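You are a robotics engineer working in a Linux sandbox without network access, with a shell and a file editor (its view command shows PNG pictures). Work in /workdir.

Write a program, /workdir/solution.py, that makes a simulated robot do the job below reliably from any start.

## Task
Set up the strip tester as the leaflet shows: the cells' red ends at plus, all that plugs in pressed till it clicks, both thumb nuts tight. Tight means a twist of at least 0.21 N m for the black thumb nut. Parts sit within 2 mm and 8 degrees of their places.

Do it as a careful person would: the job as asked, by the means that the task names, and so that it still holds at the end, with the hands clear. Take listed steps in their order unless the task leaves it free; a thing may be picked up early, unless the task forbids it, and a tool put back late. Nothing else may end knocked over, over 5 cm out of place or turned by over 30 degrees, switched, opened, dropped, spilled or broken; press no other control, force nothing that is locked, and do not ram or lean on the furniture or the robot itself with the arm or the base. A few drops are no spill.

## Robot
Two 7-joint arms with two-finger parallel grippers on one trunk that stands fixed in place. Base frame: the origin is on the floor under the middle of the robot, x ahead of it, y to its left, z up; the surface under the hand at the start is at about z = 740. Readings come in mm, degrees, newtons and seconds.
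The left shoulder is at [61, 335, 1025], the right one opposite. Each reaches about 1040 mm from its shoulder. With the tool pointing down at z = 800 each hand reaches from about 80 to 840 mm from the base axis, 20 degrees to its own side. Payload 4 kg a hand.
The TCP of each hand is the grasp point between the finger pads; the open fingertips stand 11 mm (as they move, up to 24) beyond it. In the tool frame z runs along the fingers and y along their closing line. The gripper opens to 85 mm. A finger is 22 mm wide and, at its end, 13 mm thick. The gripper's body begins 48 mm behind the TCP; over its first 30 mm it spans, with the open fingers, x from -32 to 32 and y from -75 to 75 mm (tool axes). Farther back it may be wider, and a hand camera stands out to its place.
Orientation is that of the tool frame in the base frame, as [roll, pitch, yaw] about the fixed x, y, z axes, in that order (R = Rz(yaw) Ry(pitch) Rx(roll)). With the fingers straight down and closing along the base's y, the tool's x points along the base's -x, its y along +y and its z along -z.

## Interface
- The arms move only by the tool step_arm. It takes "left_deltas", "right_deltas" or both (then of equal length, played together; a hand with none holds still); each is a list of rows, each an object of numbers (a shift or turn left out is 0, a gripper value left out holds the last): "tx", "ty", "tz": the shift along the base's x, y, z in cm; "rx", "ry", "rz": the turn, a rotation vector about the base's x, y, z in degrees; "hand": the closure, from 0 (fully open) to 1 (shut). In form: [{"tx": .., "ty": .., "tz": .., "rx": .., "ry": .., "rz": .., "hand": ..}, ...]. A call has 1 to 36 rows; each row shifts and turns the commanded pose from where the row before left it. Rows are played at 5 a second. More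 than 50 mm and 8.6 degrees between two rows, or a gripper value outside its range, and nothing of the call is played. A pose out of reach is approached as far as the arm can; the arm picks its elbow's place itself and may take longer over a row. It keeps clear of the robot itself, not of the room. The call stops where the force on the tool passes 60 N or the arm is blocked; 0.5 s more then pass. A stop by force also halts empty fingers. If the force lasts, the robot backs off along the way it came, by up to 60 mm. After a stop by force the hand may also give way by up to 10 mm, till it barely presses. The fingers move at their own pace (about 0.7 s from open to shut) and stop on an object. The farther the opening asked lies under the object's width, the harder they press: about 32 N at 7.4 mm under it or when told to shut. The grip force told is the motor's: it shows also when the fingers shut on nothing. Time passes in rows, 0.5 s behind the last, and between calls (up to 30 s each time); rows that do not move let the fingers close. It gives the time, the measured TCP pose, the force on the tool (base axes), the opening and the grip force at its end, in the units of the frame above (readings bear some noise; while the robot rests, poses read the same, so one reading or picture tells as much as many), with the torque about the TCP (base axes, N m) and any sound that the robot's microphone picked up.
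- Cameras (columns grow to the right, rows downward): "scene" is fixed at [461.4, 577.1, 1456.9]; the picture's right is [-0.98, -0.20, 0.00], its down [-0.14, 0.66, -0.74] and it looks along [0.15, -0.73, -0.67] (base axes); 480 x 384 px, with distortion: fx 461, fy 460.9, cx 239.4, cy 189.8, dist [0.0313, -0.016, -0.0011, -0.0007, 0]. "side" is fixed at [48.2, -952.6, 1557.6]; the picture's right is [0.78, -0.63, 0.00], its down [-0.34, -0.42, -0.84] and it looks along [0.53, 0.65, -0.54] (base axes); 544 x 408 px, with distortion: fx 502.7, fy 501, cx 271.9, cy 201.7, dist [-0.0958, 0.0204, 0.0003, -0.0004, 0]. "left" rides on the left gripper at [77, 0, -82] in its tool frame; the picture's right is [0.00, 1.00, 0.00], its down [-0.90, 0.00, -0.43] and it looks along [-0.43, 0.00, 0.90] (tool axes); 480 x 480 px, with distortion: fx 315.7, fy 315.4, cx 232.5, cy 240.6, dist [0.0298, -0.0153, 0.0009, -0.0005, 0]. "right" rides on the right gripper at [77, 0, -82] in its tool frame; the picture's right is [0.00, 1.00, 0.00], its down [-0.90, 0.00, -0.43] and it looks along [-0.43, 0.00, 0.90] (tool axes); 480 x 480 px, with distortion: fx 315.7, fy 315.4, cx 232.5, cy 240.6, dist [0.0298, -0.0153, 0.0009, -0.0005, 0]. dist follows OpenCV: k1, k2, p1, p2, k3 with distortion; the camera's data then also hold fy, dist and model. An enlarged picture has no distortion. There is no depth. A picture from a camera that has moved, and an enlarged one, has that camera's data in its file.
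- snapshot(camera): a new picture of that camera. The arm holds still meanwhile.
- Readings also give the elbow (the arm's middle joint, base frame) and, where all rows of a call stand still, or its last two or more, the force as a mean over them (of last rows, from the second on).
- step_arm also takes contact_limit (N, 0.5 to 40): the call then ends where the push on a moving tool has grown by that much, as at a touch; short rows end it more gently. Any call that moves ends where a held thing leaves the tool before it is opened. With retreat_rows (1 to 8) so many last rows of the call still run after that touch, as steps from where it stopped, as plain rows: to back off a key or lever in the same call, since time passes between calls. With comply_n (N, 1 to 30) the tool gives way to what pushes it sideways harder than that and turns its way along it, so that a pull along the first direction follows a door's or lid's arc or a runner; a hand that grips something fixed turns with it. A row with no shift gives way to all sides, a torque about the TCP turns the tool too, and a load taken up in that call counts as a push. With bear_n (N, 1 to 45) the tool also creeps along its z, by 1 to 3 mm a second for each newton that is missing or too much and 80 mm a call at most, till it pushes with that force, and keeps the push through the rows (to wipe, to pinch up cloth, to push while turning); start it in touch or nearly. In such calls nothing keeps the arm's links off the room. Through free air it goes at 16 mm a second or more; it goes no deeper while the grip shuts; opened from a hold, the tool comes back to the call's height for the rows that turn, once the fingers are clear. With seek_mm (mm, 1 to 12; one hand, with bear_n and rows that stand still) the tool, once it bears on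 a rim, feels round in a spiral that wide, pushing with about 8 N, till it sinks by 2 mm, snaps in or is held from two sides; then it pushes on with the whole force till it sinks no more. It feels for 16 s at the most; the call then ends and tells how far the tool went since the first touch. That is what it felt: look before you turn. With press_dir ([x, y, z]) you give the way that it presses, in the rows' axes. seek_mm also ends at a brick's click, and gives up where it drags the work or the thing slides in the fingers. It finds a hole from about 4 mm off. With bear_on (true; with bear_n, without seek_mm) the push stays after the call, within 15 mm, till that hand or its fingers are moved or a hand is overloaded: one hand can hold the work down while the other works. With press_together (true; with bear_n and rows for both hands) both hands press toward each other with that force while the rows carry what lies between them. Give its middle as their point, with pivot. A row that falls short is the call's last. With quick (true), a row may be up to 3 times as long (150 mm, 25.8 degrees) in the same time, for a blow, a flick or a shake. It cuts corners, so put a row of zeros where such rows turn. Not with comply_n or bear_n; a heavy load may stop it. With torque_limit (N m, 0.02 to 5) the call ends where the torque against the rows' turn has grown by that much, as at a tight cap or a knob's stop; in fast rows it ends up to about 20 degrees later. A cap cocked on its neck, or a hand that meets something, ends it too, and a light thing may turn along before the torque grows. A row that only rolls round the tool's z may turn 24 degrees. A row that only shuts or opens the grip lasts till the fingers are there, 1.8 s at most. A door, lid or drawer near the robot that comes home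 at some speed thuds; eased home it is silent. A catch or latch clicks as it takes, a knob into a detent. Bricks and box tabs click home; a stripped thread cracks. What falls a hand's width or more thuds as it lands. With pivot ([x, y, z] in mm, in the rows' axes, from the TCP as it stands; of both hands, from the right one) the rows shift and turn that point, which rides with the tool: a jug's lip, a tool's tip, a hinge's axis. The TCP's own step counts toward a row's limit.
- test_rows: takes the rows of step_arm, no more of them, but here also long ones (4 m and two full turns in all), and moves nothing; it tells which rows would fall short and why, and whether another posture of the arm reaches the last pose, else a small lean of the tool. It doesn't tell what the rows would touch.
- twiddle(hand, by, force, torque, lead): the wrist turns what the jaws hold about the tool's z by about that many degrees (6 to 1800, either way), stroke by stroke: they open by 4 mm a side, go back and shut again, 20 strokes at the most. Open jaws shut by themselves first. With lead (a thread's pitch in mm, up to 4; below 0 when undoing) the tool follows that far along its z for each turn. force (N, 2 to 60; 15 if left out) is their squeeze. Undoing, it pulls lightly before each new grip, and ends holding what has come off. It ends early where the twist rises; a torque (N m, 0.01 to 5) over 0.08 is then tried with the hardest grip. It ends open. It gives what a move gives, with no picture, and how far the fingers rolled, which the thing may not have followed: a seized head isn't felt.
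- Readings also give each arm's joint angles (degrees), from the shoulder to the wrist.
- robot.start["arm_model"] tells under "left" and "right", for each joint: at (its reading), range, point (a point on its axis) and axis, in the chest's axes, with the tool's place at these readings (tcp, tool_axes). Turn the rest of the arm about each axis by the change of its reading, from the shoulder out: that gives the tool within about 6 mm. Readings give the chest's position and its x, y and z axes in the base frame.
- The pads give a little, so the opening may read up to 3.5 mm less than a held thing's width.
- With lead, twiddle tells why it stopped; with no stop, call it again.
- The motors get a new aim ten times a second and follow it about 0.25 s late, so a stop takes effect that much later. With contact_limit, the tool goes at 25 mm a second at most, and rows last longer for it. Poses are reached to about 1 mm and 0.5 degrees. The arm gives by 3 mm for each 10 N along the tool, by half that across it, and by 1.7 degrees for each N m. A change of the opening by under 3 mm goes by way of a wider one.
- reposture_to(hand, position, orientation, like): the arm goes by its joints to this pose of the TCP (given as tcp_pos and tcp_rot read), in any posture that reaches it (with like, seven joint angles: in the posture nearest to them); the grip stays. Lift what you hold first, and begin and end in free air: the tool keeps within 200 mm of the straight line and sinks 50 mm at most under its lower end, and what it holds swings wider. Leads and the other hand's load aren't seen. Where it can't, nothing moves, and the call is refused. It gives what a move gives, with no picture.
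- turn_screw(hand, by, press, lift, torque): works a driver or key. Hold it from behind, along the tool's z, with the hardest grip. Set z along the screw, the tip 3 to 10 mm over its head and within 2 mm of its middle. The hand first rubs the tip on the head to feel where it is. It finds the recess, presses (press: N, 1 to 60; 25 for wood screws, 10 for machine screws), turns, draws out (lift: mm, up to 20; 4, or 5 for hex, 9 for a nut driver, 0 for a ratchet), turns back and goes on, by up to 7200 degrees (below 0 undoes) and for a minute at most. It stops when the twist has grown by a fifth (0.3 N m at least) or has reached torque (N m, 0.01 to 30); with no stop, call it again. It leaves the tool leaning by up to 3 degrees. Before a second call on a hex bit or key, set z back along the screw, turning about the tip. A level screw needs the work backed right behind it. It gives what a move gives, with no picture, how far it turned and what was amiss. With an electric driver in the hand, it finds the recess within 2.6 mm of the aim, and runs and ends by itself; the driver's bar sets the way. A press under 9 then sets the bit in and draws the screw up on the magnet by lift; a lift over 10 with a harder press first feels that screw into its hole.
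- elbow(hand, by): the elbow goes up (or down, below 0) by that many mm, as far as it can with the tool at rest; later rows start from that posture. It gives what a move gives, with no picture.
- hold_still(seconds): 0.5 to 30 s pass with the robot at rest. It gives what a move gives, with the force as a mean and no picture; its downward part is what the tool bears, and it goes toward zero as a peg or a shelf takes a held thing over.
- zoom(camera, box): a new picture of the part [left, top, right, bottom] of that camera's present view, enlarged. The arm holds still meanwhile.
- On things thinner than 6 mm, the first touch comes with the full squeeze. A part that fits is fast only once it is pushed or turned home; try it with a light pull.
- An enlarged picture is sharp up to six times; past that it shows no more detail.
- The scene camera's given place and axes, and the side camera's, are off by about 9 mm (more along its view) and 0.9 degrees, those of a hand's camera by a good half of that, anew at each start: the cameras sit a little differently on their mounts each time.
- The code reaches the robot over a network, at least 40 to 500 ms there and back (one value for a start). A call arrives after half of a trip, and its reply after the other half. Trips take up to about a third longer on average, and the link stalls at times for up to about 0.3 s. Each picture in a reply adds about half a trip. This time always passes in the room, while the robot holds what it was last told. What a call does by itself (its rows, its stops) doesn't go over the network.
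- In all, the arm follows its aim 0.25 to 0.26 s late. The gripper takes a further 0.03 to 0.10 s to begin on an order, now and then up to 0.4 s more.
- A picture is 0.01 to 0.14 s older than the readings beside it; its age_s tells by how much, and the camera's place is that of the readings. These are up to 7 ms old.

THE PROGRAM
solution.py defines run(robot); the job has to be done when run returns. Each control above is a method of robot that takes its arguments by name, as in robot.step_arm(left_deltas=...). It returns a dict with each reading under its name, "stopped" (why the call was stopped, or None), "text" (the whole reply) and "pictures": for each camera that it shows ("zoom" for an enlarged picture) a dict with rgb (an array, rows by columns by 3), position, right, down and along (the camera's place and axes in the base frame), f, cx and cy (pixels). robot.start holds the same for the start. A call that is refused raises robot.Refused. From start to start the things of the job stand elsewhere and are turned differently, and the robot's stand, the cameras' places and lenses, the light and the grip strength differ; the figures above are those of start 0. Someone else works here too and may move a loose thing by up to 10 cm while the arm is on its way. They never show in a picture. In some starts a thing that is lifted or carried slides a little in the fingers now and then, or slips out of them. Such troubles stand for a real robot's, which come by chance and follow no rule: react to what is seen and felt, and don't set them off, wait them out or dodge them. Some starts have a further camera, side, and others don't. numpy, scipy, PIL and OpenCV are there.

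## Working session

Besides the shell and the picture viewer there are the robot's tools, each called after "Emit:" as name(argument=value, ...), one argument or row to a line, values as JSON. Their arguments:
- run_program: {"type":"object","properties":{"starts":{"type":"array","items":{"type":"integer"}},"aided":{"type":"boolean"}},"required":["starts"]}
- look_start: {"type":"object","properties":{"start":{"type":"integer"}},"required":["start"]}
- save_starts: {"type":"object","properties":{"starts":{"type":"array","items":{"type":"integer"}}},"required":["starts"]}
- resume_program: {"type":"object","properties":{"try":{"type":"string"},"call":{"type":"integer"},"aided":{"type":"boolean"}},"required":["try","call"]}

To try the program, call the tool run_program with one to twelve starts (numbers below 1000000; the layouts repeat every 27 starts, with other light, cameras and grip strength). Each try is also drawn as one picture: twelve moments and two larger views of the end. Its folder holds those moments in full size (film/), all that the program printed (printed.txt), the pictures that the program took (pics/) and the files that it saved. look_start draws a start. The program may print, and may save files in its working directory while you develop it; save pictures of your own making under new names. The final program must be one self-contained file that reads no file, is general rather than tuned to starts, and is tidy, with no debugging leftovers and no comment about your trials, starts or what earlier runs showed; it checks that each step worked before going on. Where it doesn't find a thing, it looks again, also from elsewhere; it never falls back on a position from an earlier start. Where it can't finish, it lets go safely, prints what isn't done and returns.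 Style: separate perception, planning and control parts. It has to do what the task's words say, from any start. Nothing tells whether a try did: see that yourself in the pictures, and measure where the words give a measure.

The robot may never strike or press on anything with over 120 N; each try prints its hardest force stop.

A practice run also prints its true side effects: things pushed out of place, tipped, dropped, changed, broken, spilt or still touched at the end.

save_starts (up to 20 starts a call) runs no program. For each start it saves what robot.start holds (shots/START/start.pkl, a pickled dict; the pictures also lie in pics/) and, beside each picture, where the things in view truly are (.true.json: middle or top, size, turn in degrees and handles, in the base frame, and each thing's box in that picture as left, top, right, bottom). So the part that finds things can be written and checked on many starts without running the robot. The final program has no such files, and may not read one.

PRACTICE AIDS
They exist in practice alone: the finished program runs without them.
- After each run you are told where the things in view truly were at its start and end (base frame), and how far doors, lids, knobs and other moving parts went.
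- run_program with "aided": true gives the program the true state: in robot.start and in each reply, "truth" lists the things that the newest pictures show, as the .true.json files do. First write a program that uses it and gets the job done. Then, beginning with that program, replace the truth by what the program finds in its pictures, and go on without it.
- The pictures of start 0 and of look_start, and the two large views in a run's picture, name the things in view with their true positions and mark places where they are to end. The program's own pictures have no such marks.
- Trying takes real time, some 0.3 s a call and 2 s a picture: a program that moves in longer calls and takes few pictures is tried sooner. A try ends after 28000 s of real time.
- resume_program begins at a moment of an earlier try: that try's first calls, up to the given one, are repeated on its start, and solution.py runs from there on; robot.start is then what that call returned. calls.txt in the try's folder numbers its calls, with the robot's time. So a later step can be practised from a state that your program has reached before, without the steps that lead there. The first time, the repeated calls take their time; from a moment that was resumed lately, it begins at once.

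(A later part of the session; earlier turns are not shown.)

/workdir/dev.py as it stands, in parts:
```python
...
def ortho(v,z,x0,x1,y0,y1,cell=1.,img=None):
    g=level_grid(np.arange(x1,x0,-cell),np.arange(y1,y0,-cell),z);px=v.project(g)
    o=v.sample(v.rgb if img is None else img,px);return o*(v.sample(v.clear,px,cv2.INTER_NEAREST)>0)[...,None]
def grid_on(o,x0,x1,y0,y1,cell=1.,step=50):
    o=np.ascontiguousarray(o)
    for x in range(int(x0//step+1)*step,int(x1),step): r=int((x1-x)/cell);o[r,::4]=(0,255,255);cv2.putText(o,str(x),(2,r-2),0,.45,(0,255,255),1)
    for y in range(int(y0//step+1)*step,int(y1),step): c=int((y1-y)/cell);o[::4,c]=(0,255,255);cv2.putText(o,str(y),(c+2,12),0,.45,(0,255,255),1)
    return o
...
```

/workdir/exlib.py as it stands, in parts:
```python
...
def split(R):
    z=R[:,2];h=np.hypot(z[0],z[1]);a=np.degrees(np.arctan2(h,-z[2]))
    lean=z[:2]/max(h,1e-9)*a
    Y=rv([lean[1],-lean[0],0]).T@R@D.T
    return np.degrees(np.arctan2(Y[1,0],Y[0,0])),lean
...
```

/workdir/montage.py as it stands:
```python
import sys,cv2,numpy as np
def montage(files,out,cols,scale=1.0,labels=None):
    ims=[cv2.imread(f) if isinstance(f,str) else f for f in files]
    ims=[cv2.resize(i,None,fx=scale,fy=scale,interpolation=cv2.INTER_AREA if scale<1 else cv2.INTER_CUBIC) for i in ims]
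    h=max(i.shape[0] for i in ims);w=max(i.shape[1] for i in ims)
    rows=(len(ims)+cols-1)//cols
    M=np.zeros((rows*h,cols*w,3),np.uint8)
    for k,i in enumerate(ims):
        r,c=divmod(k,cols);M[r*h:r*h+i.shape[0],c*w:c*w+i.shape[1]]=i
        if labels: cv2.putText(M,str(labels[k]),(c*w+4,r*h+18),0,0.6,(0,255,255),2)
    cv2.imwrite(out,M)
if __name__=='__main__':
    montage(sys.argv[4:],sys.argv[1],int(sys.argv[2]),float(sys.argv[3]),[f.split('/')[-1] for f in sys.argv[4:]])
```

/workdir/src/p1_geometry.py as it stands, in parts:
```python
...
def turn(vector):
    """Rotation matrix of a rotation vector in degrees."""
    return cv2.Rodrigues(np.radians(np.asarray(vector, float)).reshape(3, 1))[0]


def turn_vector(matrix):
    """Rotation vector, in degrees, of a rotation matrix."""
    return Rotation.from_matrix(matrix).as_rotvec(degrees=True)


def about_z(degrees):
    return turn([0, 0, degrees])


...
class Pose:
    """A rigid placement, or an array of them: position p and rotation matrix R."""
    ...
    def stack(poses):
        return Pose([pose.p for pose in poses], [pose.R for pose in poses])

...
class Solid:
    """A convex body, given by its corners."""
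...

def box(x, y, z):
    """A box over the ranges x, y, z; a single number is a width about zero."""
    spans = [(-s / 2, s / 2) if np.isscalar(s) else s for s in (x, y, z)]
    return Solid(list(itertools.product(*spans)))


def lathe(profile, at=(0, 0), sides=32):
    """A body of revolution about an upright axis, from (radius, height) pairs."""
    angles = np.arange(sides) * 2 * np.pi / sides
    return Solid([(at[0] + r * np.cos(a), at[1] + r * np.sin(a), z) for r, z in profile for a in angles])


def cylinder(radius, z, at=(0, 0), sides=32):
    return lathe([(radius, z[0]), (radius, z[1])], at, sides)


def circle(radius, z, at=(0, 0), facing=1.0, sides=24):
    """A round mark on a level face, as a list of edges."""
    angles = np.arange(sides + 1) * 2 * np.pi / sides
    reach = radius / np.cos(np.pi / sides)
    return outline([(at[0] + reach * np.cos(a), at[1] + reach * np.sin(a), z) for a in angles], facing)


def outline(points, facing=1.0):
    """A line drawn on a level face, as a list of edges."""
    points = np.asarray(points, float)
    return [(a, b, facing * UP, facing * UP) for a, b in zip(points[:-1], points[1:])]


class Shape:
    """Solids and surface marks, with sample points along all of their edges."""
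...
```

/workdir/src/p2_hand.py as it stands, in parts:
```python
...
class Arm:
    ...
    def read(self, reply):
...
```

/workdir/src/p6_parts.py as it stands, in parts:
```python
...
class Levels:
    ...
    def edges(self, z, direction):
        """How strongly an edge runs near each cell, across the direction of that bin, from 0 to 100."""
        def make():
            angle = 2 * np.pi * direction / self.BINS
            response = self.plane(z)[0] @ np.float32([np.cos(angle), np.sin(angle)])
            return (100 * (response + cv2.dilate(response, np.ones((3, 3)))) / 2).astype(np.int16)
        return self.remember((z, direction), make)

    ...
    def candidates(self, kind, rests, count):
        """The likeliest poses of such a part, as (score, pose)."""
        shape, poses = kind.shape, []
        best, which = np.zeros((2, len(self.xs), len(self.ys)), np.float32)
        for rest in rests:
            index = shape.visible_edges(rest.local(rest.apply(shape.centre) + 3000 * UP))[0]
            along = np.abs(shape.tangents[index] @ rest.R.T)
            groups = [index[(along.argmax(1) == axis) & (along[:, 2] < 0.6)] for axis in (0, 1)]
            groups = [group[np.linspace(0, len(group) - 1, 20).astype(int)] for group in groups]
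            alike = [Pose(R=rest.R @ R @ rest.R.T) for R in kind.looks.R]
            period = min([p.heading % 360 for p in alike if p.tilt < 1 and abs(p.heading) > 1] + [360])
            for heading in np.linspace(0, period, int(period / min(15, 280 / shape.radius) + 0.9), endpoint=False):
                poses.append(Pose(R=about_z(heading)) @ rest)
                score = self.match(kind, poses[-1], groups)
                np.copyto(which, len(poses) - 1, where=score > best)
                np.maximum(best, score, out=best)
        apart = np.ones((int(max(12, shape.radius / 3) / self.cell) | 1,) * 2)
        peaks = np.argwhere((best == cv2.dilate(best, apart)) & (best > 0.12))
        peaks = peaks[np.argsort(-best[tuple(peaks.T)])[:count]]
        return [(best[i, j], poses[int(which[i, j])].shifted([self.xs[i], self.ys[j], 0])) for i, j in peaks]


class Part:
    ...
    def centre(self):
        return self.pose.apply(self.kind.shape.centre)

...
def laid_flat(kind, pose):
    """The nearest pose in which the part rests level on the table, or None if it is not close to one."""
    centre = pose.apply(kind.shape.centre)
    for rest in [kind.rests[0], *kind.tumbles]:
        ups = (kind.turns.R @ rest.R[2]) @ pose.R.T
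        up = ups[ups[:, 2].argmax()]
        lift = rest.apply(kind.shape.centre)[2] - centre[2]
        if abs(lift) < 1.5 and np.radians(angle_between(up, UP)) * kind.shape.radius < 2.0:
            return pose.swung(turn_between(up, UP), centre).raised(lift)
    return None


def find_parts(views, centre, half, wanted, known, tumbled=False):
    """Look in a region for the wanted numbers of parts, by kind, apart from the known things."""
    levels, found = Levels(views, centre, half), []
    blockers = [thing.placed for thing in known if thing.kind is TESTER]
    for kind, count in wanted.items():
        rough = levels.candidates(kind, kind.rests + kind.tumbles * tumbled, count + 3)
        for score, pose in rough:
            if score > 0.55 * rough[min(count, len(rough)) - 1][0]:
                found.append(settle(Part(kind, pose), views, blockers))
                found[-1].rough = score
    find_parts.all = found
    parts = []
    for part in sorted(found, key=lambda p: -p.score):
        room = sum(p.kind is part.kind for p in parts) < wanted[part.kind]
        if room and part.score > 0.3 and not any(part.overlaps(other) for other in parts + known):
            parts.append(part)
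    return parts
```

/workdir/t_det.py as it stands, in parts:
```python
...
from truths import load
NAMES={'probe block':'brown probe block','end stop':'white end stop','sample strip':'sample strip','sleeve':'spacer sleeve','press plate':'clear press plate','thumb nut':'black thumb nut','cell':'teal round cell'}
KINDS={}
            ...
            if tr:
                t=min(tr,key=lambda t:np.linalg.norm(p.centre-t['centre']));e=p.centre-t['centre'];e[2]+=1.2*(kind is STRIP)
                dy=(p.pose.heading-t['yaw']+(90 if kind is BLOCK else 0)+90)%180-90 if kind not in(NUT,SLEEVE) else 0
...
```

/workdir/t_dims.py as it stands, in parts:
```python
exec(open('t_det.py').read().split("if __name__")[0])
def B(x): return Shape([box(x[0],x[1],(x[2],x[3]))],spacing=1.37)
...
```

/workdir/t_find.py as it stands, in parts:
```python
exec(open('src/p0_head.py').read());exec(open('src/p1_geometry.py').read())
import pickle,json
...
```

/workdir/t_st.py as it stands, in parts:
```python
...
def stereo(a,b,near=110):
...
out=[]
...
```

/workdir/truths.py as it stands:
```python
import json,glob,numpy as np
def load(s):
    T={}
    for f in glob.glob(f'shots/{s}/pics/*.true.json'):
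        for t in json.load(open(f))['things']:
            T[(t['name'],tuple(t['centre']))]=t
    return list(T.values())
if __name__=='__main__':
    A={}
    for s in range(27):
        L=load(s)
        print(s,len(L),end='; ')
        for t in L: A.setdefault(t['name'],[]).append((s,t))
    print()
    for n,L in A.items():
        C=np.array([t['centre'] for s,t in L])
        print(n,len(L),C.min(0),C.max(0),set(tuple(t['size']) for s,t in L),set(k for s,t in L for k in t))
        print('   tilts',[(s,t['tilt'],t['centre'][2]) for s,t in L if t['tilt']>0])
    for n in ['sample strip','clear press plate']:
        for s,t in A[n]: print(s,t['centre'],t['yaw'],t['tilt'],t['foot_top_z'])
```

View /workdir/v/a.png

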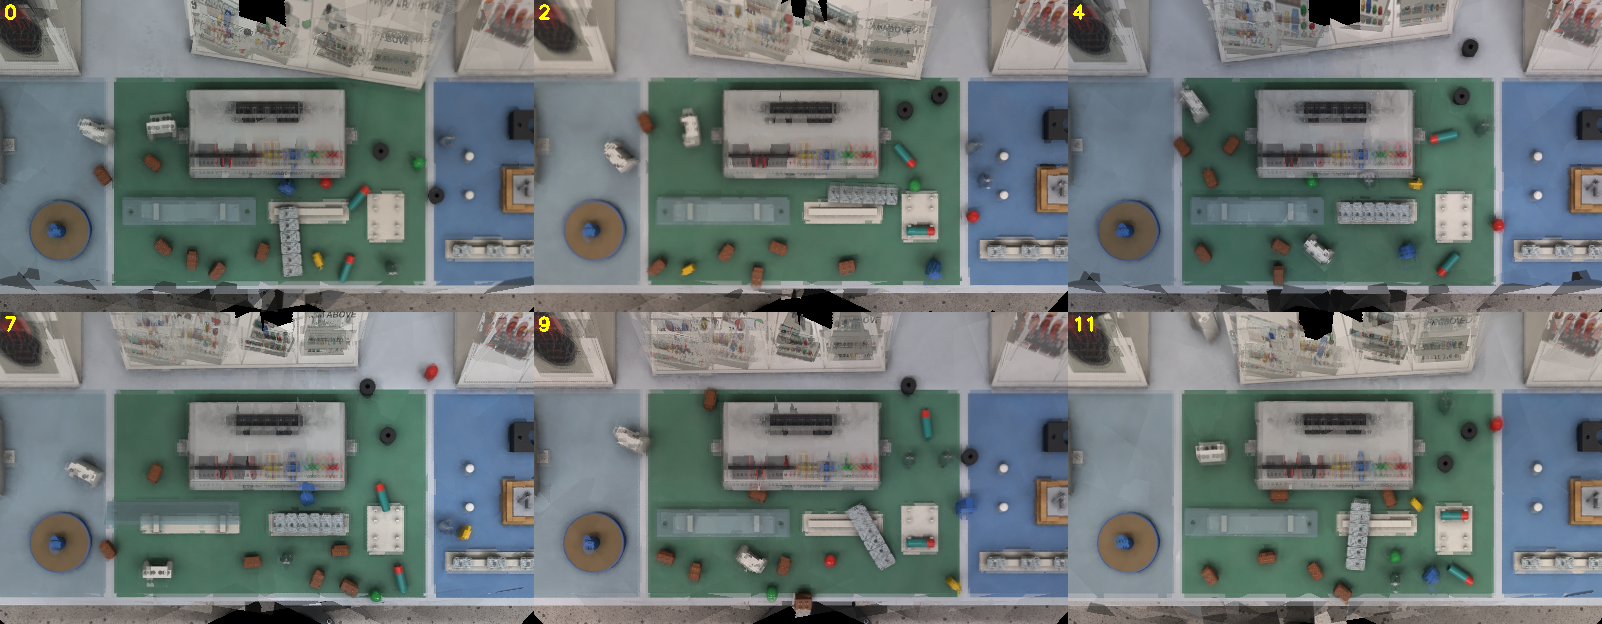

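```bash
cd /workdir && export OMP_NUM_THREADS=1 OPENBLAS_NUM_THREADS=1; cat > t_s1.py <<'E'
exec(open('dev.py').read())
T,arms,E=pickle.load(open('cal/exp4.pkl','rb'))
print(type(E),len(E));print([ (i,v.tag) for i,v in enumerate(E)] if isinstance(E,list) else list(E))
E
python3 t_s1.py
```

```text
<class 'dict'> 5
['008', '009', '010', '011', '012']
```

```bash
cd /workdir && export OMP_NUM_THREADS=1 OPENBLAS_NUM_THREADS=1; cat > t_s1.py <<'E'
exec(open('dev.py').read())
T,arms,E=pickle.load(open('cal/exp4.pkl','rb'))
for k in E: print(k,[ f'{i}:{v.tag}' for i,v in enumerate(E[k])])
E
python3 t_s1.py
```

```text
008 ['0:pre', '1:above', '2:held', '3:side', '4:side', '5:side', '6:slot', '7:in', '8:after', '9:above', '10:held', '11:slot', '12:in', '13:after', '14:above', '15:held', '16:slot', '17:in', '18:after']
009 ['0:held block', '1:above block', '2:in block', '3:after block', '4:held block', '5:above block', '6:in block', '7:after block', '8:held block', '9:above block', '10:in block', '11:after block', '12:held stop', '13:above stop', '14:in stop', '15:after stop', '16:held stop', '17:above stop', '18:in stop', '19:after stop', '20:held strip', '21:above strip', '22:in strip', '23:after strip', '24:held sleeve', '25:above sleeve', '26:in sleeve', '27:after sleeve', '28:held sleeve', '29:above sleeve', '30:in sleeve', '31:after sleeve', '32:held plate', '33:above plate', '34:in plate', '35:after plate']
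010 ['0:find stop', '1:held stop', '2:above stop', '3:in stop', '4:after stop', '5:held stop', '6:above stop', '7:in stop', '8:after stop', '9:held strip', '10:above strip', '11:in strip', '12:after strip', '13:held sleeve', '14:above sleeve', '15:in sleeve', '16:held sleeve', '17:above sleeve', '18:in sleeve', '19:find plate', '20:held plate', '21:above plate', '22:in plate', '23:plate on', '24:held nut', '25:above nut', '26:in nut']
011 ['0:held stop', '1:above stop', '2:in stop', '3:after stop', '4:held stop', '5:above stop', '6:in stop', '7:after stop', '8:held sleeve', '9:above sleeve', '10:in sleeve', '11:held strip', '12:above strip', '13:in strip', '14:after strip', '15:held sleeve', '16:above sleeve', '17:in sleeve', '18:find plate', '19:held plate', '20:above plate', '21:in plate', '22:plate on', '23:held nut', '24:above nut', '25:in nut', '26:twiddled', '27:twiddled', '28:twiddled']
012 ['0:find cell', '1:held cell', '2:above cell', '3:in cell', '4:cell in', '5:cell after', '6:blob', '7:blob', '8:held relay', '9:side', '10:side', '11:above relay', '12:in relay', '13:after', '14:blob', '15:blob', '16:held fuse', '17:side', '18:side', '19:above fuse', '20:in fuse', '21:after', '22:blob', '23:blob', '24:held red', '25:side', '26:side', '27:above red', '28:in red', '29:after']
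```

```bash
cd /workdir && export OMP_NUM_THREADS=1 OPENBLAS_NUM_THREADS=1; cat > t_s1.py <<'E'
exec(open('dev.py').read())
T,arms,E=pickle.load(open('cal/exp4.pkl','rb'))
o=[]
for k,i in(('009',23),('011',14),('011',22)):
    v=E[k][i];x=T.p[0]+34;y=T.p[1]
    im=ortho(v,804.5,x-26,x+26,y-75,y+75,.125)[:,:,::-1];o.append(grid_on(im,-26,26,-75,75,.125,10))
montage(o,'v/a.png',1)
E
python3 t_s1.py
```

```text
(no output)
```

View /workdir/v/a.png

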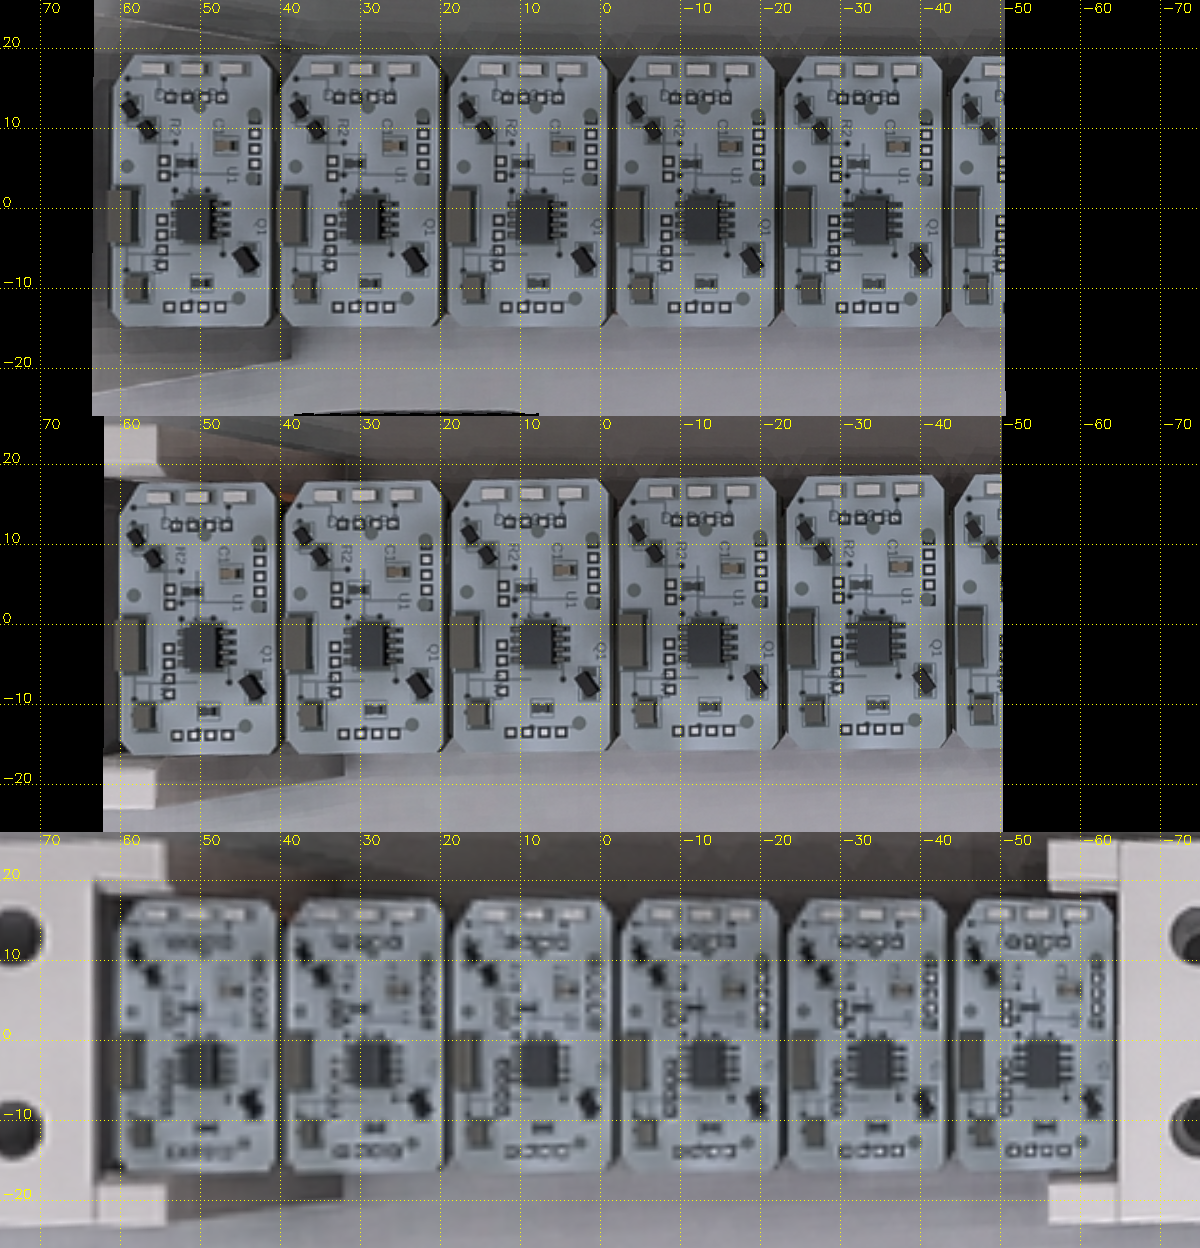

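```bash
cd /workdir && export OMP_NUM_THREADS=1 OPENBLAS_NUM_THREADS=1; cat > t_s1.py <<'E'
exec(open('dev.py').read())
T,arms,E=pickle.load(open('cal/exp4.pkl','rb'))
o=[];l=[]
for k,i in(('009',20),('009',21),('010',9),('011',19),('011',23),('011',24),('012',1),('012',2),('012',8),('012',11),('012',27),('011',1)):
    o.append(E[k][i].rgb[:,:,::-1].copy());l.append(E[k][i].tag)
montage(o,'v/a.png',4,.8,l)
E
python3 t_s1.py
```

```text
(no output)
```

View /workdir/v/a.png

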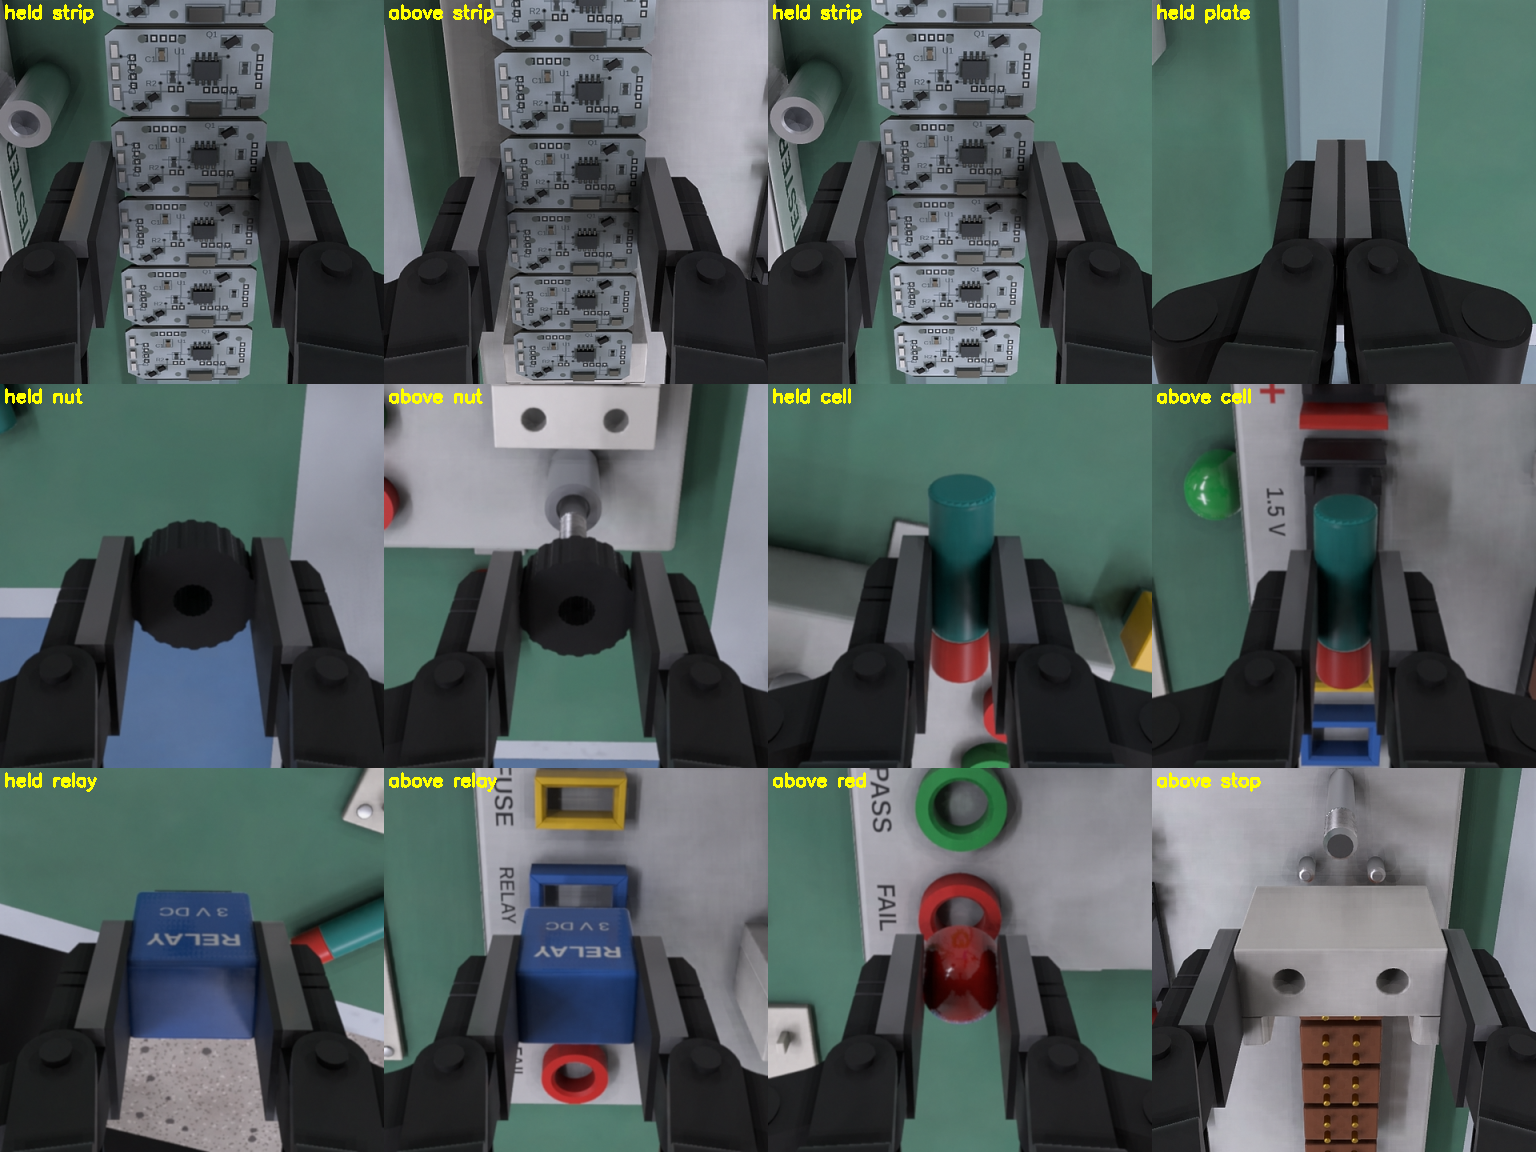

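```bash
cd /workdir && cp -r src src_old1 && cat > src/p3_kit.py <<'E'
# ======================================================================================
# The kit: shapes of the tester and of its parts, and where the leaflet puts them
# ======================================================================================

TABLE = 740.0
DECK = TABLE + 34.0

# Places on the tester: x from its front to its back, y to the left, from the middle of the deck.
RAIL_X, ROW_X = 34.0, -44.0
SOCKETS = {"fuse": (ROW_X, -14), "relay": (ROW_X, -47), "green lamp": (ROW_X, -83), "red lamp": (ROW_X, -117)}
SLOTS = np.arange(-2.5, 3) * 21
POSTS = (-104, 104)
CELL_BAYS = (39.5, 105.5)
THREAD_PITCH = 1.25

HALF_TURNS = [(0, 0, 0), (0, 0, 180)]
ROUND = [(0, 0, angle) for angle in range(0, 360, 15)]


class Tint:
    """A range of colours: two colour differences and brightness, all relative to the tester's deck.

    printed is the share of the surface that is covered with fine print.
    """

    def __init__(self, red_green, yellow_blue, brightness, printed=0.0):
        self.printed = printed
        self.low, self.high = np.array([red_green, yellow_blue, brightness], np.float32).T

    def likeness(self, colours):
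        r, g, b = np.moveaxis(colours, -1, 0)
        light = (r + g + b) / 3
        features = ((r - g) / (light + 0.1), ((r + g) / 2 - b) / (light + 0.1), light)
        off = sum(np.maximum(np.maximum(low - f, f - high), 0) ** 2
                  for f, low, high in zip(features, self.low, self.high))
        return np.exp(-off / 0.1 ** 2)


class Pinch:
    """Two opposite faces that the fingers can hold: the axis between them and the box that they bound."""

    def __init__(self, axis, solid, slides=(-4, 0, 4)):
        self.axis, self.slides = axis, slides
        self.low, self.high = solid.corners.min(0), solid.corners.max(0)


class Kind:
    """A sort of part or fixture.

    tints pairs colour ranges with points inside it. turns are the rotations that leave it alike.
    tumbles are the ways that it may lie after a fall, perches those in which it may rest on a holder.
    lead is how far it travels in its guide on the tester, and clicks whether it snaps home there.
    """

    def __init__(self, name, shape, tints=(), turns=HALF_TURNS, pinches=(), tumbles=(), perches=(),
                 lead=0.0, clicks=False):
        self.name, self.shape, self.pinches, self.lead, self.clicks = name, shape, pinches, lead, clicks
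        self.tints = [(tint, np.array(points, float)) for tint, points in tints]
        self.turns = Pose.stack([Pose(R=turn(vector)) for vector in turns])
        self.core = np.vstack([solid.centre + share * (solid.corners[::len(solid.corners) // 8] - solid.centre)
                               for solid in shape.solids[:3] for share in (0.15, 0.5, 0.85)])
        self.upright = self.resting((0, 0, 0))
        self.tumbles = [self.resting(vector) for vector in tumbles]
        self.perches = [self.resting(vector, lift) for vector, lift in perches]

    def resting(self, vector, lift=0.0):
        """The pose, turned so, in which its lowest point is lift over the table and its middle over the origin."""
        R = turn(vector)
        return Pose([*-(R @ self.shape.centre)[:2], TABLE + lift - (self.shape.corners @ R[2]).min()], R)


def both_signs(*values):
    return list(itertools.product(*[(-value, value) for value in values]))


def lattice(x, y, z):
    return list(itertools.product(x, y, z))


def plug_in(name, body, plug, tint, pins=()):
    """A box on a plug."""
    x, y, _ = body.corners.max(0) - 3.5
    return Kind(name, Shape([body, plug, *pins]), [(tint, lattice((-x, 0, x), (-y, y), [body.centre[2]]))],
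                pinches=[Pinch(0, body), Pinch(1, body)], tumbles=[(90, 0, 0), (0, 90, 0), (180, 0, 0)],
                lead=7, clicks=True)


def lamp(name, tint):
    """A dome on a plug."""
    body = lathe([(9.7, 7), (9.7, 18), (8.8, 22), (6.2, 25.3), (2, 27)], sides=24)
    return Kind(name, Shape([body, cylinder(7, (0, 7), sides=16)], creases=False),
                [(tint, lattice((-4, 4), (-4, 4), (12, 19)))], ROUND, [Pinch(1, box(0.1, 19.4, (7, 19)), [0])],
                [(90, 0, 0)], lead=7, clicks=True)


def wheel(name, radius, bore, height, tint, points, lead):
    """A cylinder with a bore, alike from both ends."""
    marks = circle(bore, height / 2) + circle(bore, -height / 2, facing=-1)
    flips = [turn_vector(turn(vector) @ turn([180, 0, 0])) for vector in ROUND]
    return Kind(name, Shape([cylinder(radius, (-height / 2, height / 2))], marks), [(tint, points)], ROUND + flips,
                [Pinch(1, box(0.1, 2 * radius, height), [0])], [(90, 0, 0)], lead=lead)


WHITE = Tint((-0.08, 0.08), (-0.08, 0.12), (0.7, 2))

BLOCK = plug_in("probe block", box(30, 18, (7, 20)), box(21, 12, (0, 7)), Tint((0.25, 0.8), (0.15, 0.65), (0.2, 0.75)),
                [cylinder(1.25, (20, 25), at, 6) for at in both_signs(5.5, 4.5)])
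RELAY = plug_in("relay", box(28, 20, (7, 38.5)), box(20, 14, (0, 7)), Tint((-0.7, -0.2), (-1.3, -0.5), (0.2, 0.8)))
FUSE = plug_in("fuse", box(24, 12, (7, 27)), box(17, 7, (0, 7)), Tint((0.05, 0.5), (0.55, 1.5), (0.3, 1.1)))
GREEN_LAMP = lamp("green lamp", Tint((-1.5, -0.55), (0, 0.6), (0.2, 0.8)))
RED_LAMP = lamp("red lamp", Tint((0.8, 2.2), (0.3, 1.2), (0.2, 0.8)))
NUT = wheel("thumb nut", 13.8, 4.2, 15, Tint((-0.15, 0.15), (-0.15, 0.15), (0, 0.42)),
            lattice((-6, 6), (-6, 6), [0]), lead=8.5)
SLEEVE = wheel("spacer sleeve", 8.6, 5, 33, Tint((-0.3, 0.1), (-0.35, 0.15), (0.2, 1.5)),
               lattice((-4.5, 4.5), (-4.5, 4.5), [15]), lead=57)
STOP = Kind("end stop",
            Shape([box((-5, 14), 48, (0, 32)), *[box((-14, -5), y, (0, 32)) for y in ((-24, -17.5), (17.5, 24))]],
                  [edge for y in (-12, 12) for edge in circle(3.7, 32, (4.5, y)) + circle(3.7, 0, (4.5, y), -1)]),
            [(WHITE, lattice((0, 9), (-20, -4, 4, 20), [30]))], [(0, 0, 0)],
            [Pinch(1, box(28, 48, (0, 32))), Pinch(0, box((-5, 14), 12, (0, 32)), [0])],
            [(0, 90, 0), (0, -90, 0), (90, 0, 0), (-90, 0, 0), (180, 0, 0)], lead=9)
STRIP = Kind("sample strip",
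             Shape([box(125, 34, (3.8, 5.4)), box(124, 28, (0, 3.8))],
                   [edge for x in SLOTS for edge in oblong(5.4, 6, 5.4, (x + 1, -3.9)) + oblong(3.2, 8, 5.4, (x - 8.3, -3.4))]
                   + [edge for x in SLOTS[1:] - 10.5 for edge in outline([(x, -15, 5.4), (x, 15, 5.4)])]),
             [(Tint((-0.12, 0.03), (-0.2, 0.03), (0.55, 1.3), 0.2), lattice(SLOTS, (3, 9), [5.4])),
              (Tint((-0.2, 0.2), (-0.2, 0.2), (0, 0.55)), lattice(SLOTS + 1, [-3.9], [5.4]))], [(0, 0, 0)],
             [Pinch(1, box(124, 34, (0, 5.6)), range(-50, 51, 10))],
             perches=[((0, 0, 0), 12), ((0, 0, 0), 5), ((0, 9, 0), 0), ((0, -9, 0), 0), ((18, 0, 0), 0), ((-18, 0, 0), 0)],
             lead=6)
PLATE = Kind("press plate", Shape([box(238, 48, (0, 8))], [edge for x in POSTS for edge in circle(5, 8, (x, 0))]),
             [(Tint((-0.3, 0), (-0.3, 0.03), (0.5, 1.4)), lattice((-90, -45, 0, 45, 90), (-15, 15), [4]))],
             pinches=[Pinch(1, box(238, 48, (0, 8)), range(-60, 61, 15))],
             perches=[((0, 0, 0), 12), ((0, 4, 0), 0), ((26, 0, 0), 0)], lead=24)
CELL = Kind("cell", Shape([Solid(cylinder(7, (-25, 25), sides=24).corners[:, ::-1])]),
            [(Tint((-1.2, -0.35), (-0.6, -0.1), (0.2, 0.9)), lattice((-20, -10, 0, 7), (-2, 2), [0])),
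             (Tint((0.6, 2.2), (0.2, 1.2), (0.2, 0.9)), lattice((17, 21), (-2, 2), [0]))],
            [(angle, 0, 0) for angle in range(0, 360, 15)], [Pinch(1, box(50, 14, 0.1), (-8, 0, 8))],
            perches=[((0, 0, 0), 4)], lead=11, clicks=True)

HOLDERS = [
    Kind("cell holder",
         Shape([box(90, 68, (0, 4)), *[box(4, 6, (4, 12), at[:2]) for at in lattice((-34.5, -15.5, 15.5, 34.5), (-20, 20), [0])]],
               creases=False), [(WHITE, lattice((-40, 0, 40), (-30, 30), [4]))]),
    Kind("strip holder", Shape([box(40, 144, (0, 4)), box(12, 124, (4, 12))], creases=False),
         [(WHITE, lattice((-15, 15), (-68, 68), [4]))]),
    Kind("plate holder", Shape([box(32, 180, (0, 4)), *[box(30, 10, (4, 12), (0, y)) for y in (-60, 60)]], creases=False),
         [(Tint((-0.25, 0.08), (-0.25, 0.12), (0.6, 2)), lattice([0], (-75, -30, 30, 75), [4]))])]

TESTER_MARKS = Shape([box(148, 276, (-34, 0)), box(30.7, 125.8, (0, 8), (RAIL_X, 0)),
                      box(24.4, 14.5, (0, 8), SOCKETS["fuse"]), box(28.5, 22.5, (0, 8), SOCKETS["relay"]),
                      cylinder(11.9, (0, 8), SOCKETS["green lamp"]), cylinder(11.9, (0, 8), SOCKETS["red lamp"]),
                      *[box(21.8, 2.5, (0, 15.5), (ROW_X, y - 29.1)) for y in CELL_BAYS]], creases=False)
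TESTER = Kind("tester", Shape([*TESTER_MARKS.solids,
                               *[box(24, 22, (-34, -28), (0, y)) for y in (-149, 149)],
                               *[cylinder(4, (0, 57), (RAIL_X, y), 12) for y in POSTS],
                               *[cylinder(3, (0, 9), (RAIL_X + x, y), 8) for x, y in both_signs(12, 74.5)],
                               *[box(22, 60, (0, 3), (ROW_X, y)) for y in CELL_BAYS],
                               *[box(22, 2.5, (0, 15.5), (ROW_X, y + 28)) for y in CELL_BAYS],
                               *[box(4, 6, (0, 14), (ROW_X + x, bay + y)) for bay in CELL_BAYS for x, y in both_signs(8.5, 19)]],
                              spacing=6, creases=False))


def place(x, y, z, heading=0):
    return Pose([x, y, z], about_z(heading))


# The leaflet's steps in their order; each lists kinds and their places on the tester.
LEAFLET = [[(BLOCK, place(RAIL_X, y, 1)) for y in SLOTS],
           [(STOP, place(RAIL_X, 70 * side, 0, 90 * side)) for side in (-1, 1)],
           [(STRIP, place(RAIL_X, 0, 26, -90))],
           [(SLEEVE, place(RAIL_X, y, 16.5)) for y in POSTS],
           [(PLATE, place(RAIL_X, 0, 33, 90))],
           [(NUT, place(RAIL_X, y, 56)) for y in POSTS],
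           [(CELL, place(ROW_X, y, 10, -90)) for y in CELL_BAYS],
           [(kind, place(*SOCKETS[kind.name], 1)) for kind in (FUSE, RELAY)],
           [(kind, place(*SOCKETS[kind.name], 1)) for kind in (GREEN_LAMP, RED_LAMP)]]
E
python3 - <<'E'
import re
s=open('src/p1_geometry.py').read()
s=s.replace('''def box(x, y, z):
    """A box over the ranges x, y, z; a single number is a width about zero."""
    spans = [(-s / 2, s / 2) if np.isscalar(s) else s for s in (x, y, z)]
    return Solid(list(itertools.product(*spans)))
''','''def box(x, y, z, at=(0, 0)):
    """A box over the ranges x, y, z; a single number is a width about zero."""
    spans = [(-s / 2, s / 2) if np.isscalar(s) else s for s in (x, y, z)]
    return Solid(np.array(list(itertools.product(*spans))) + [*at, 0])
''')
s=s.replace('''def outline(points''','''def oblong(x, y, z, at):
    """A rectangular mark on a level face, as a list of edges."""
    return outline([(at[0] + a * x / 2, at[1] + b * y / 2, z) for a, b in ((-1, -1), (1, -1), (1, 1), (-1, 1), (-1, -1))])


def outline(points''')
open('src/p1_geometry.py','w').write(s)
s=open('src/p6_parts.py').read()
s=s.replace('kind.looks.R','kind.turns.R').replace('[kind.rests[0], *kind.tumbles]','[kind.upright, *kind.tumbles]').replace('kind.rests + kind.tumbles * tumbled','[kind.upright] + kind.perches + kind.tumbles * tumbled')
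open('src/p6_parts.py','w').write(s)
s=open('t_det.py').read()
s=s.replace("'sleeve':'spacer sleeve'","'spacer sleeve':'spacer sleeve'").replace(";e[2]+=1.2*(kind is STRIP)","")
open('t_det.py','w').write(s)
E
export OMP_NUM_THREADS=1 OPENBLAS_NUM_THREADS=1; (python3 t_det.py 0 1 2 3 4 5 6 > /tmp/a.txt 2>&1 &  python3 t_det.py 7 8 9 10 11 12 >/tmp/b.txt 2>&1; wait); cat /tmp/a.txt /tmp/b.txt
```

```text
layout 0 23 28:  block 0.76; d stop 0.87;  strip 0.76/0.31; sleeve 0.73/0.00;  plate 0.89; mb nut 0.71; cell 0.57; fuse 0.67; relay 0.68; n lamp 0.71; d lamp 0.85; holder 0.66; holder 0.63/0.58; holder 0.68/0.32; 
layout 1 23 29:  block 0.63; d stop 0.76;  strip 0.72; sleeve 0.70/0.00;  plate 0.77; mb nut 0.62; cell 0.63; fuse 0.50; relay 0.47; n lamp 0.78; d lamp 0.77; holder 0.53; holder 0.58/0.35; holder 0.40; 
layout 2 23 29:  block 0.59; d stop 0.73;  strip 0.76; sleeve 0.75/0.26;  plate 0.83; mb nut 0.77; cell 0.62; fuse 0.53; relay 0.60; n lamp 0.93; d lamp 0.91; holder 0.66; holder 0.66/0.64; holder 0.59/0.35; 
layout 3 23 31:  block 0.66; d stop 0.77;  strip 0.69; sleeve 0.79/0.00;  plate 0.89; mb nut 0.76; cell 0.80; fuse 0.62; relay 0.59; n lamp 0.90; d lamp 0.79; holder 0.68; holder 0.65/0.53; holder 0.58/0.36; 
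layout 4 23 28:  block 0.70; d stop 0.72;  strip 0.79; sleeve 0.78/0.00;  plate 0.74; mb nut 0.72; cell 0.64; fuse 0.57; relay 0.76; n lamp 0.78; d lamp 0.90; holder 0.70; holder 0.63/0.42; holder 0.47; 
layout 5 23 29:  block 0.64; d stop 0.84;  strip 0.80; sleeve 0.73/0.00;  plate 0.83; mb nut 0.70; cell 0.56; fuse 0.72; relay 0.56; n lamp 0.42; d lamp 0.80; holder 0.63; holder 0.62/0.41; holder 0.51; 
layout 6 23 29:  block 0.71; d stop 0.86;  strip 0.77; sleeve 0.67/0.00;  plate 0.73; mb nut 0.71; cell 0.82; fuse 0.56; relay 0.53; n lamp 0.76; d lamp 0.91; holder 0.58; holder 0.68; holder 0.34; 
layout 7 23 28:  block 0.72; d stop 0.78;  strip 0.76; sleeve 0.79/0.28;  plate 0.85/0.32; mb nut 0.78; cell 0.67; fuse 0.41; relay 0.65; n lamp 0.78; d lamp 0.81; holder 0.71; holder 0.65/0.59; holder 0.71/0.36; 
layout 8 23 27:  block 0.72; d stop 0.79;  strip 0.77; sleeve 0.68/0.37;  plate 0.87; mb nut 0.69; cell 0.64; fuse 0.63; relay 0.67; n lamp 0.83; d lamp 0.87; holder 0.65; holder 0.61/0.31; holder 0.67/0.45; 
layout 9 23 30:  block 0.73; d stop 0.79;  strip 0.77; sleeve 0.72/0.35;  plate 0.92; mb nut 0.75; cell 0.60; fuse 0.48; relay 0.70; n lamp 0.80; d lamp 0.81; holder 0.64; holder 0.64/0.51; holder 0.58; 
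layout 10 23 31:  block 0.64 ERR[ 0.1 -0.   2.2]0(e0.82,c1.00,t2/0); d stop 0.67;  strip 0.76; sleeve 0.79/0.00;  plate 0.84; mb nut 0.76; cell 0.74 ERR[0.3 2.  0.9]-0(e0.78,c0.96,t2/3) ERR[-0.6  2.   0.3]0(e0.77,c0.94,t1/3); fuse 0.46; relay 0.53; n lamp 0.79; d lamp 0.71; holder 0.61; holder 0.64/0.62; holder 0.61/0.40; 
layout 11 23 29:  block 0.72; d stop 0.72;  strip 0.75; sleeve 0.73/0.00;  plate 0.72; mb nut 0.80; cell 0.60 ERR[1.6 1.8 1.3]-1(e0.67,c0.84,t10/128); fuse 0.47; relay 0.55; n lamp 0.80; d lamp 0.88; holder 0.62; holder 0.66/0.64; holder 0.56/0.34; 
layout 12 23 28:  block 0.77; d stop 0.81;  strip 0.81; sleeve 0.77/0.00;  plate 0.79; mb nut 0.78; cell 0.74; fuse 0.45; relay 0.59; n lamp 0.89; d lamp 0.90; holder 0.64; holder 0.61/0.54; holder 0.60/0.40; 
```

```bash
cd /workdir && export OMP_NUM_THREADS=1 OPENBLAS_NUM_THREADS=1; python3 - <<'E'
s=open('t_st.py').read().split('out=[]')[0]
s+='''out=[]
for k in sys.argv[1:]:
    s,T,arms,V=pickle.load(open(f'cal/{k}.pkl','rb'));t0=time.time()
    S=[v for v in V if v.tag=='survey'];C=[v for v in V if v.tag=='scout']
    for pairs in ([(S[i],S[i+1]) for i in(0,1,3,4,6,7,9,10)],[(C[0],C[1]),(C[2],C[3])]):
        P=np.vstack([stereo(a,b) for a,b in pairs]);print(time.time()-t0,len(P))
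        x0,x1,y0,y1=T.p[0]-330,T.p[0]+400,T.p[1]-620,T.p[1]+620
        H=np.full((int(x1-x0)//4+1,int(y1-y0)//4+1),-50.);k=(P[:,0]>x0)&(P[:,0]<x1)&(P[:,1]>y0)&(P[:,1]<y1);P=P[k]
        np.maximum.at(H,(((x1-P[:,0])/4).astype(int),((y1-P[:,1])/4).astype(int)),P[:,2]-740)
        im=cv2.applyColorMap(np.clip(H*1.0+20,0,255).astype('u1'),cv2.COLORMAP_TURBO)*(H>-20)[...,None].astype('u1')
        out.append(grid_on(cv2.resize(im,None,fx=2.5,fy=2.5,interpolation=0),-330,400,-620,620,4/2.5,100))
montage(out,'v/a.png',2)
'''
open('t_st.py','w').write(s)
E
python3 t_st.py 0 7 11
```

```text
3.2497599124908447 83067
3.8583710193634033 44349
3.84565806388855 86767
4.2985570430755615 51078
3.5704855918884277 87625
4.01505184173584 45636
```

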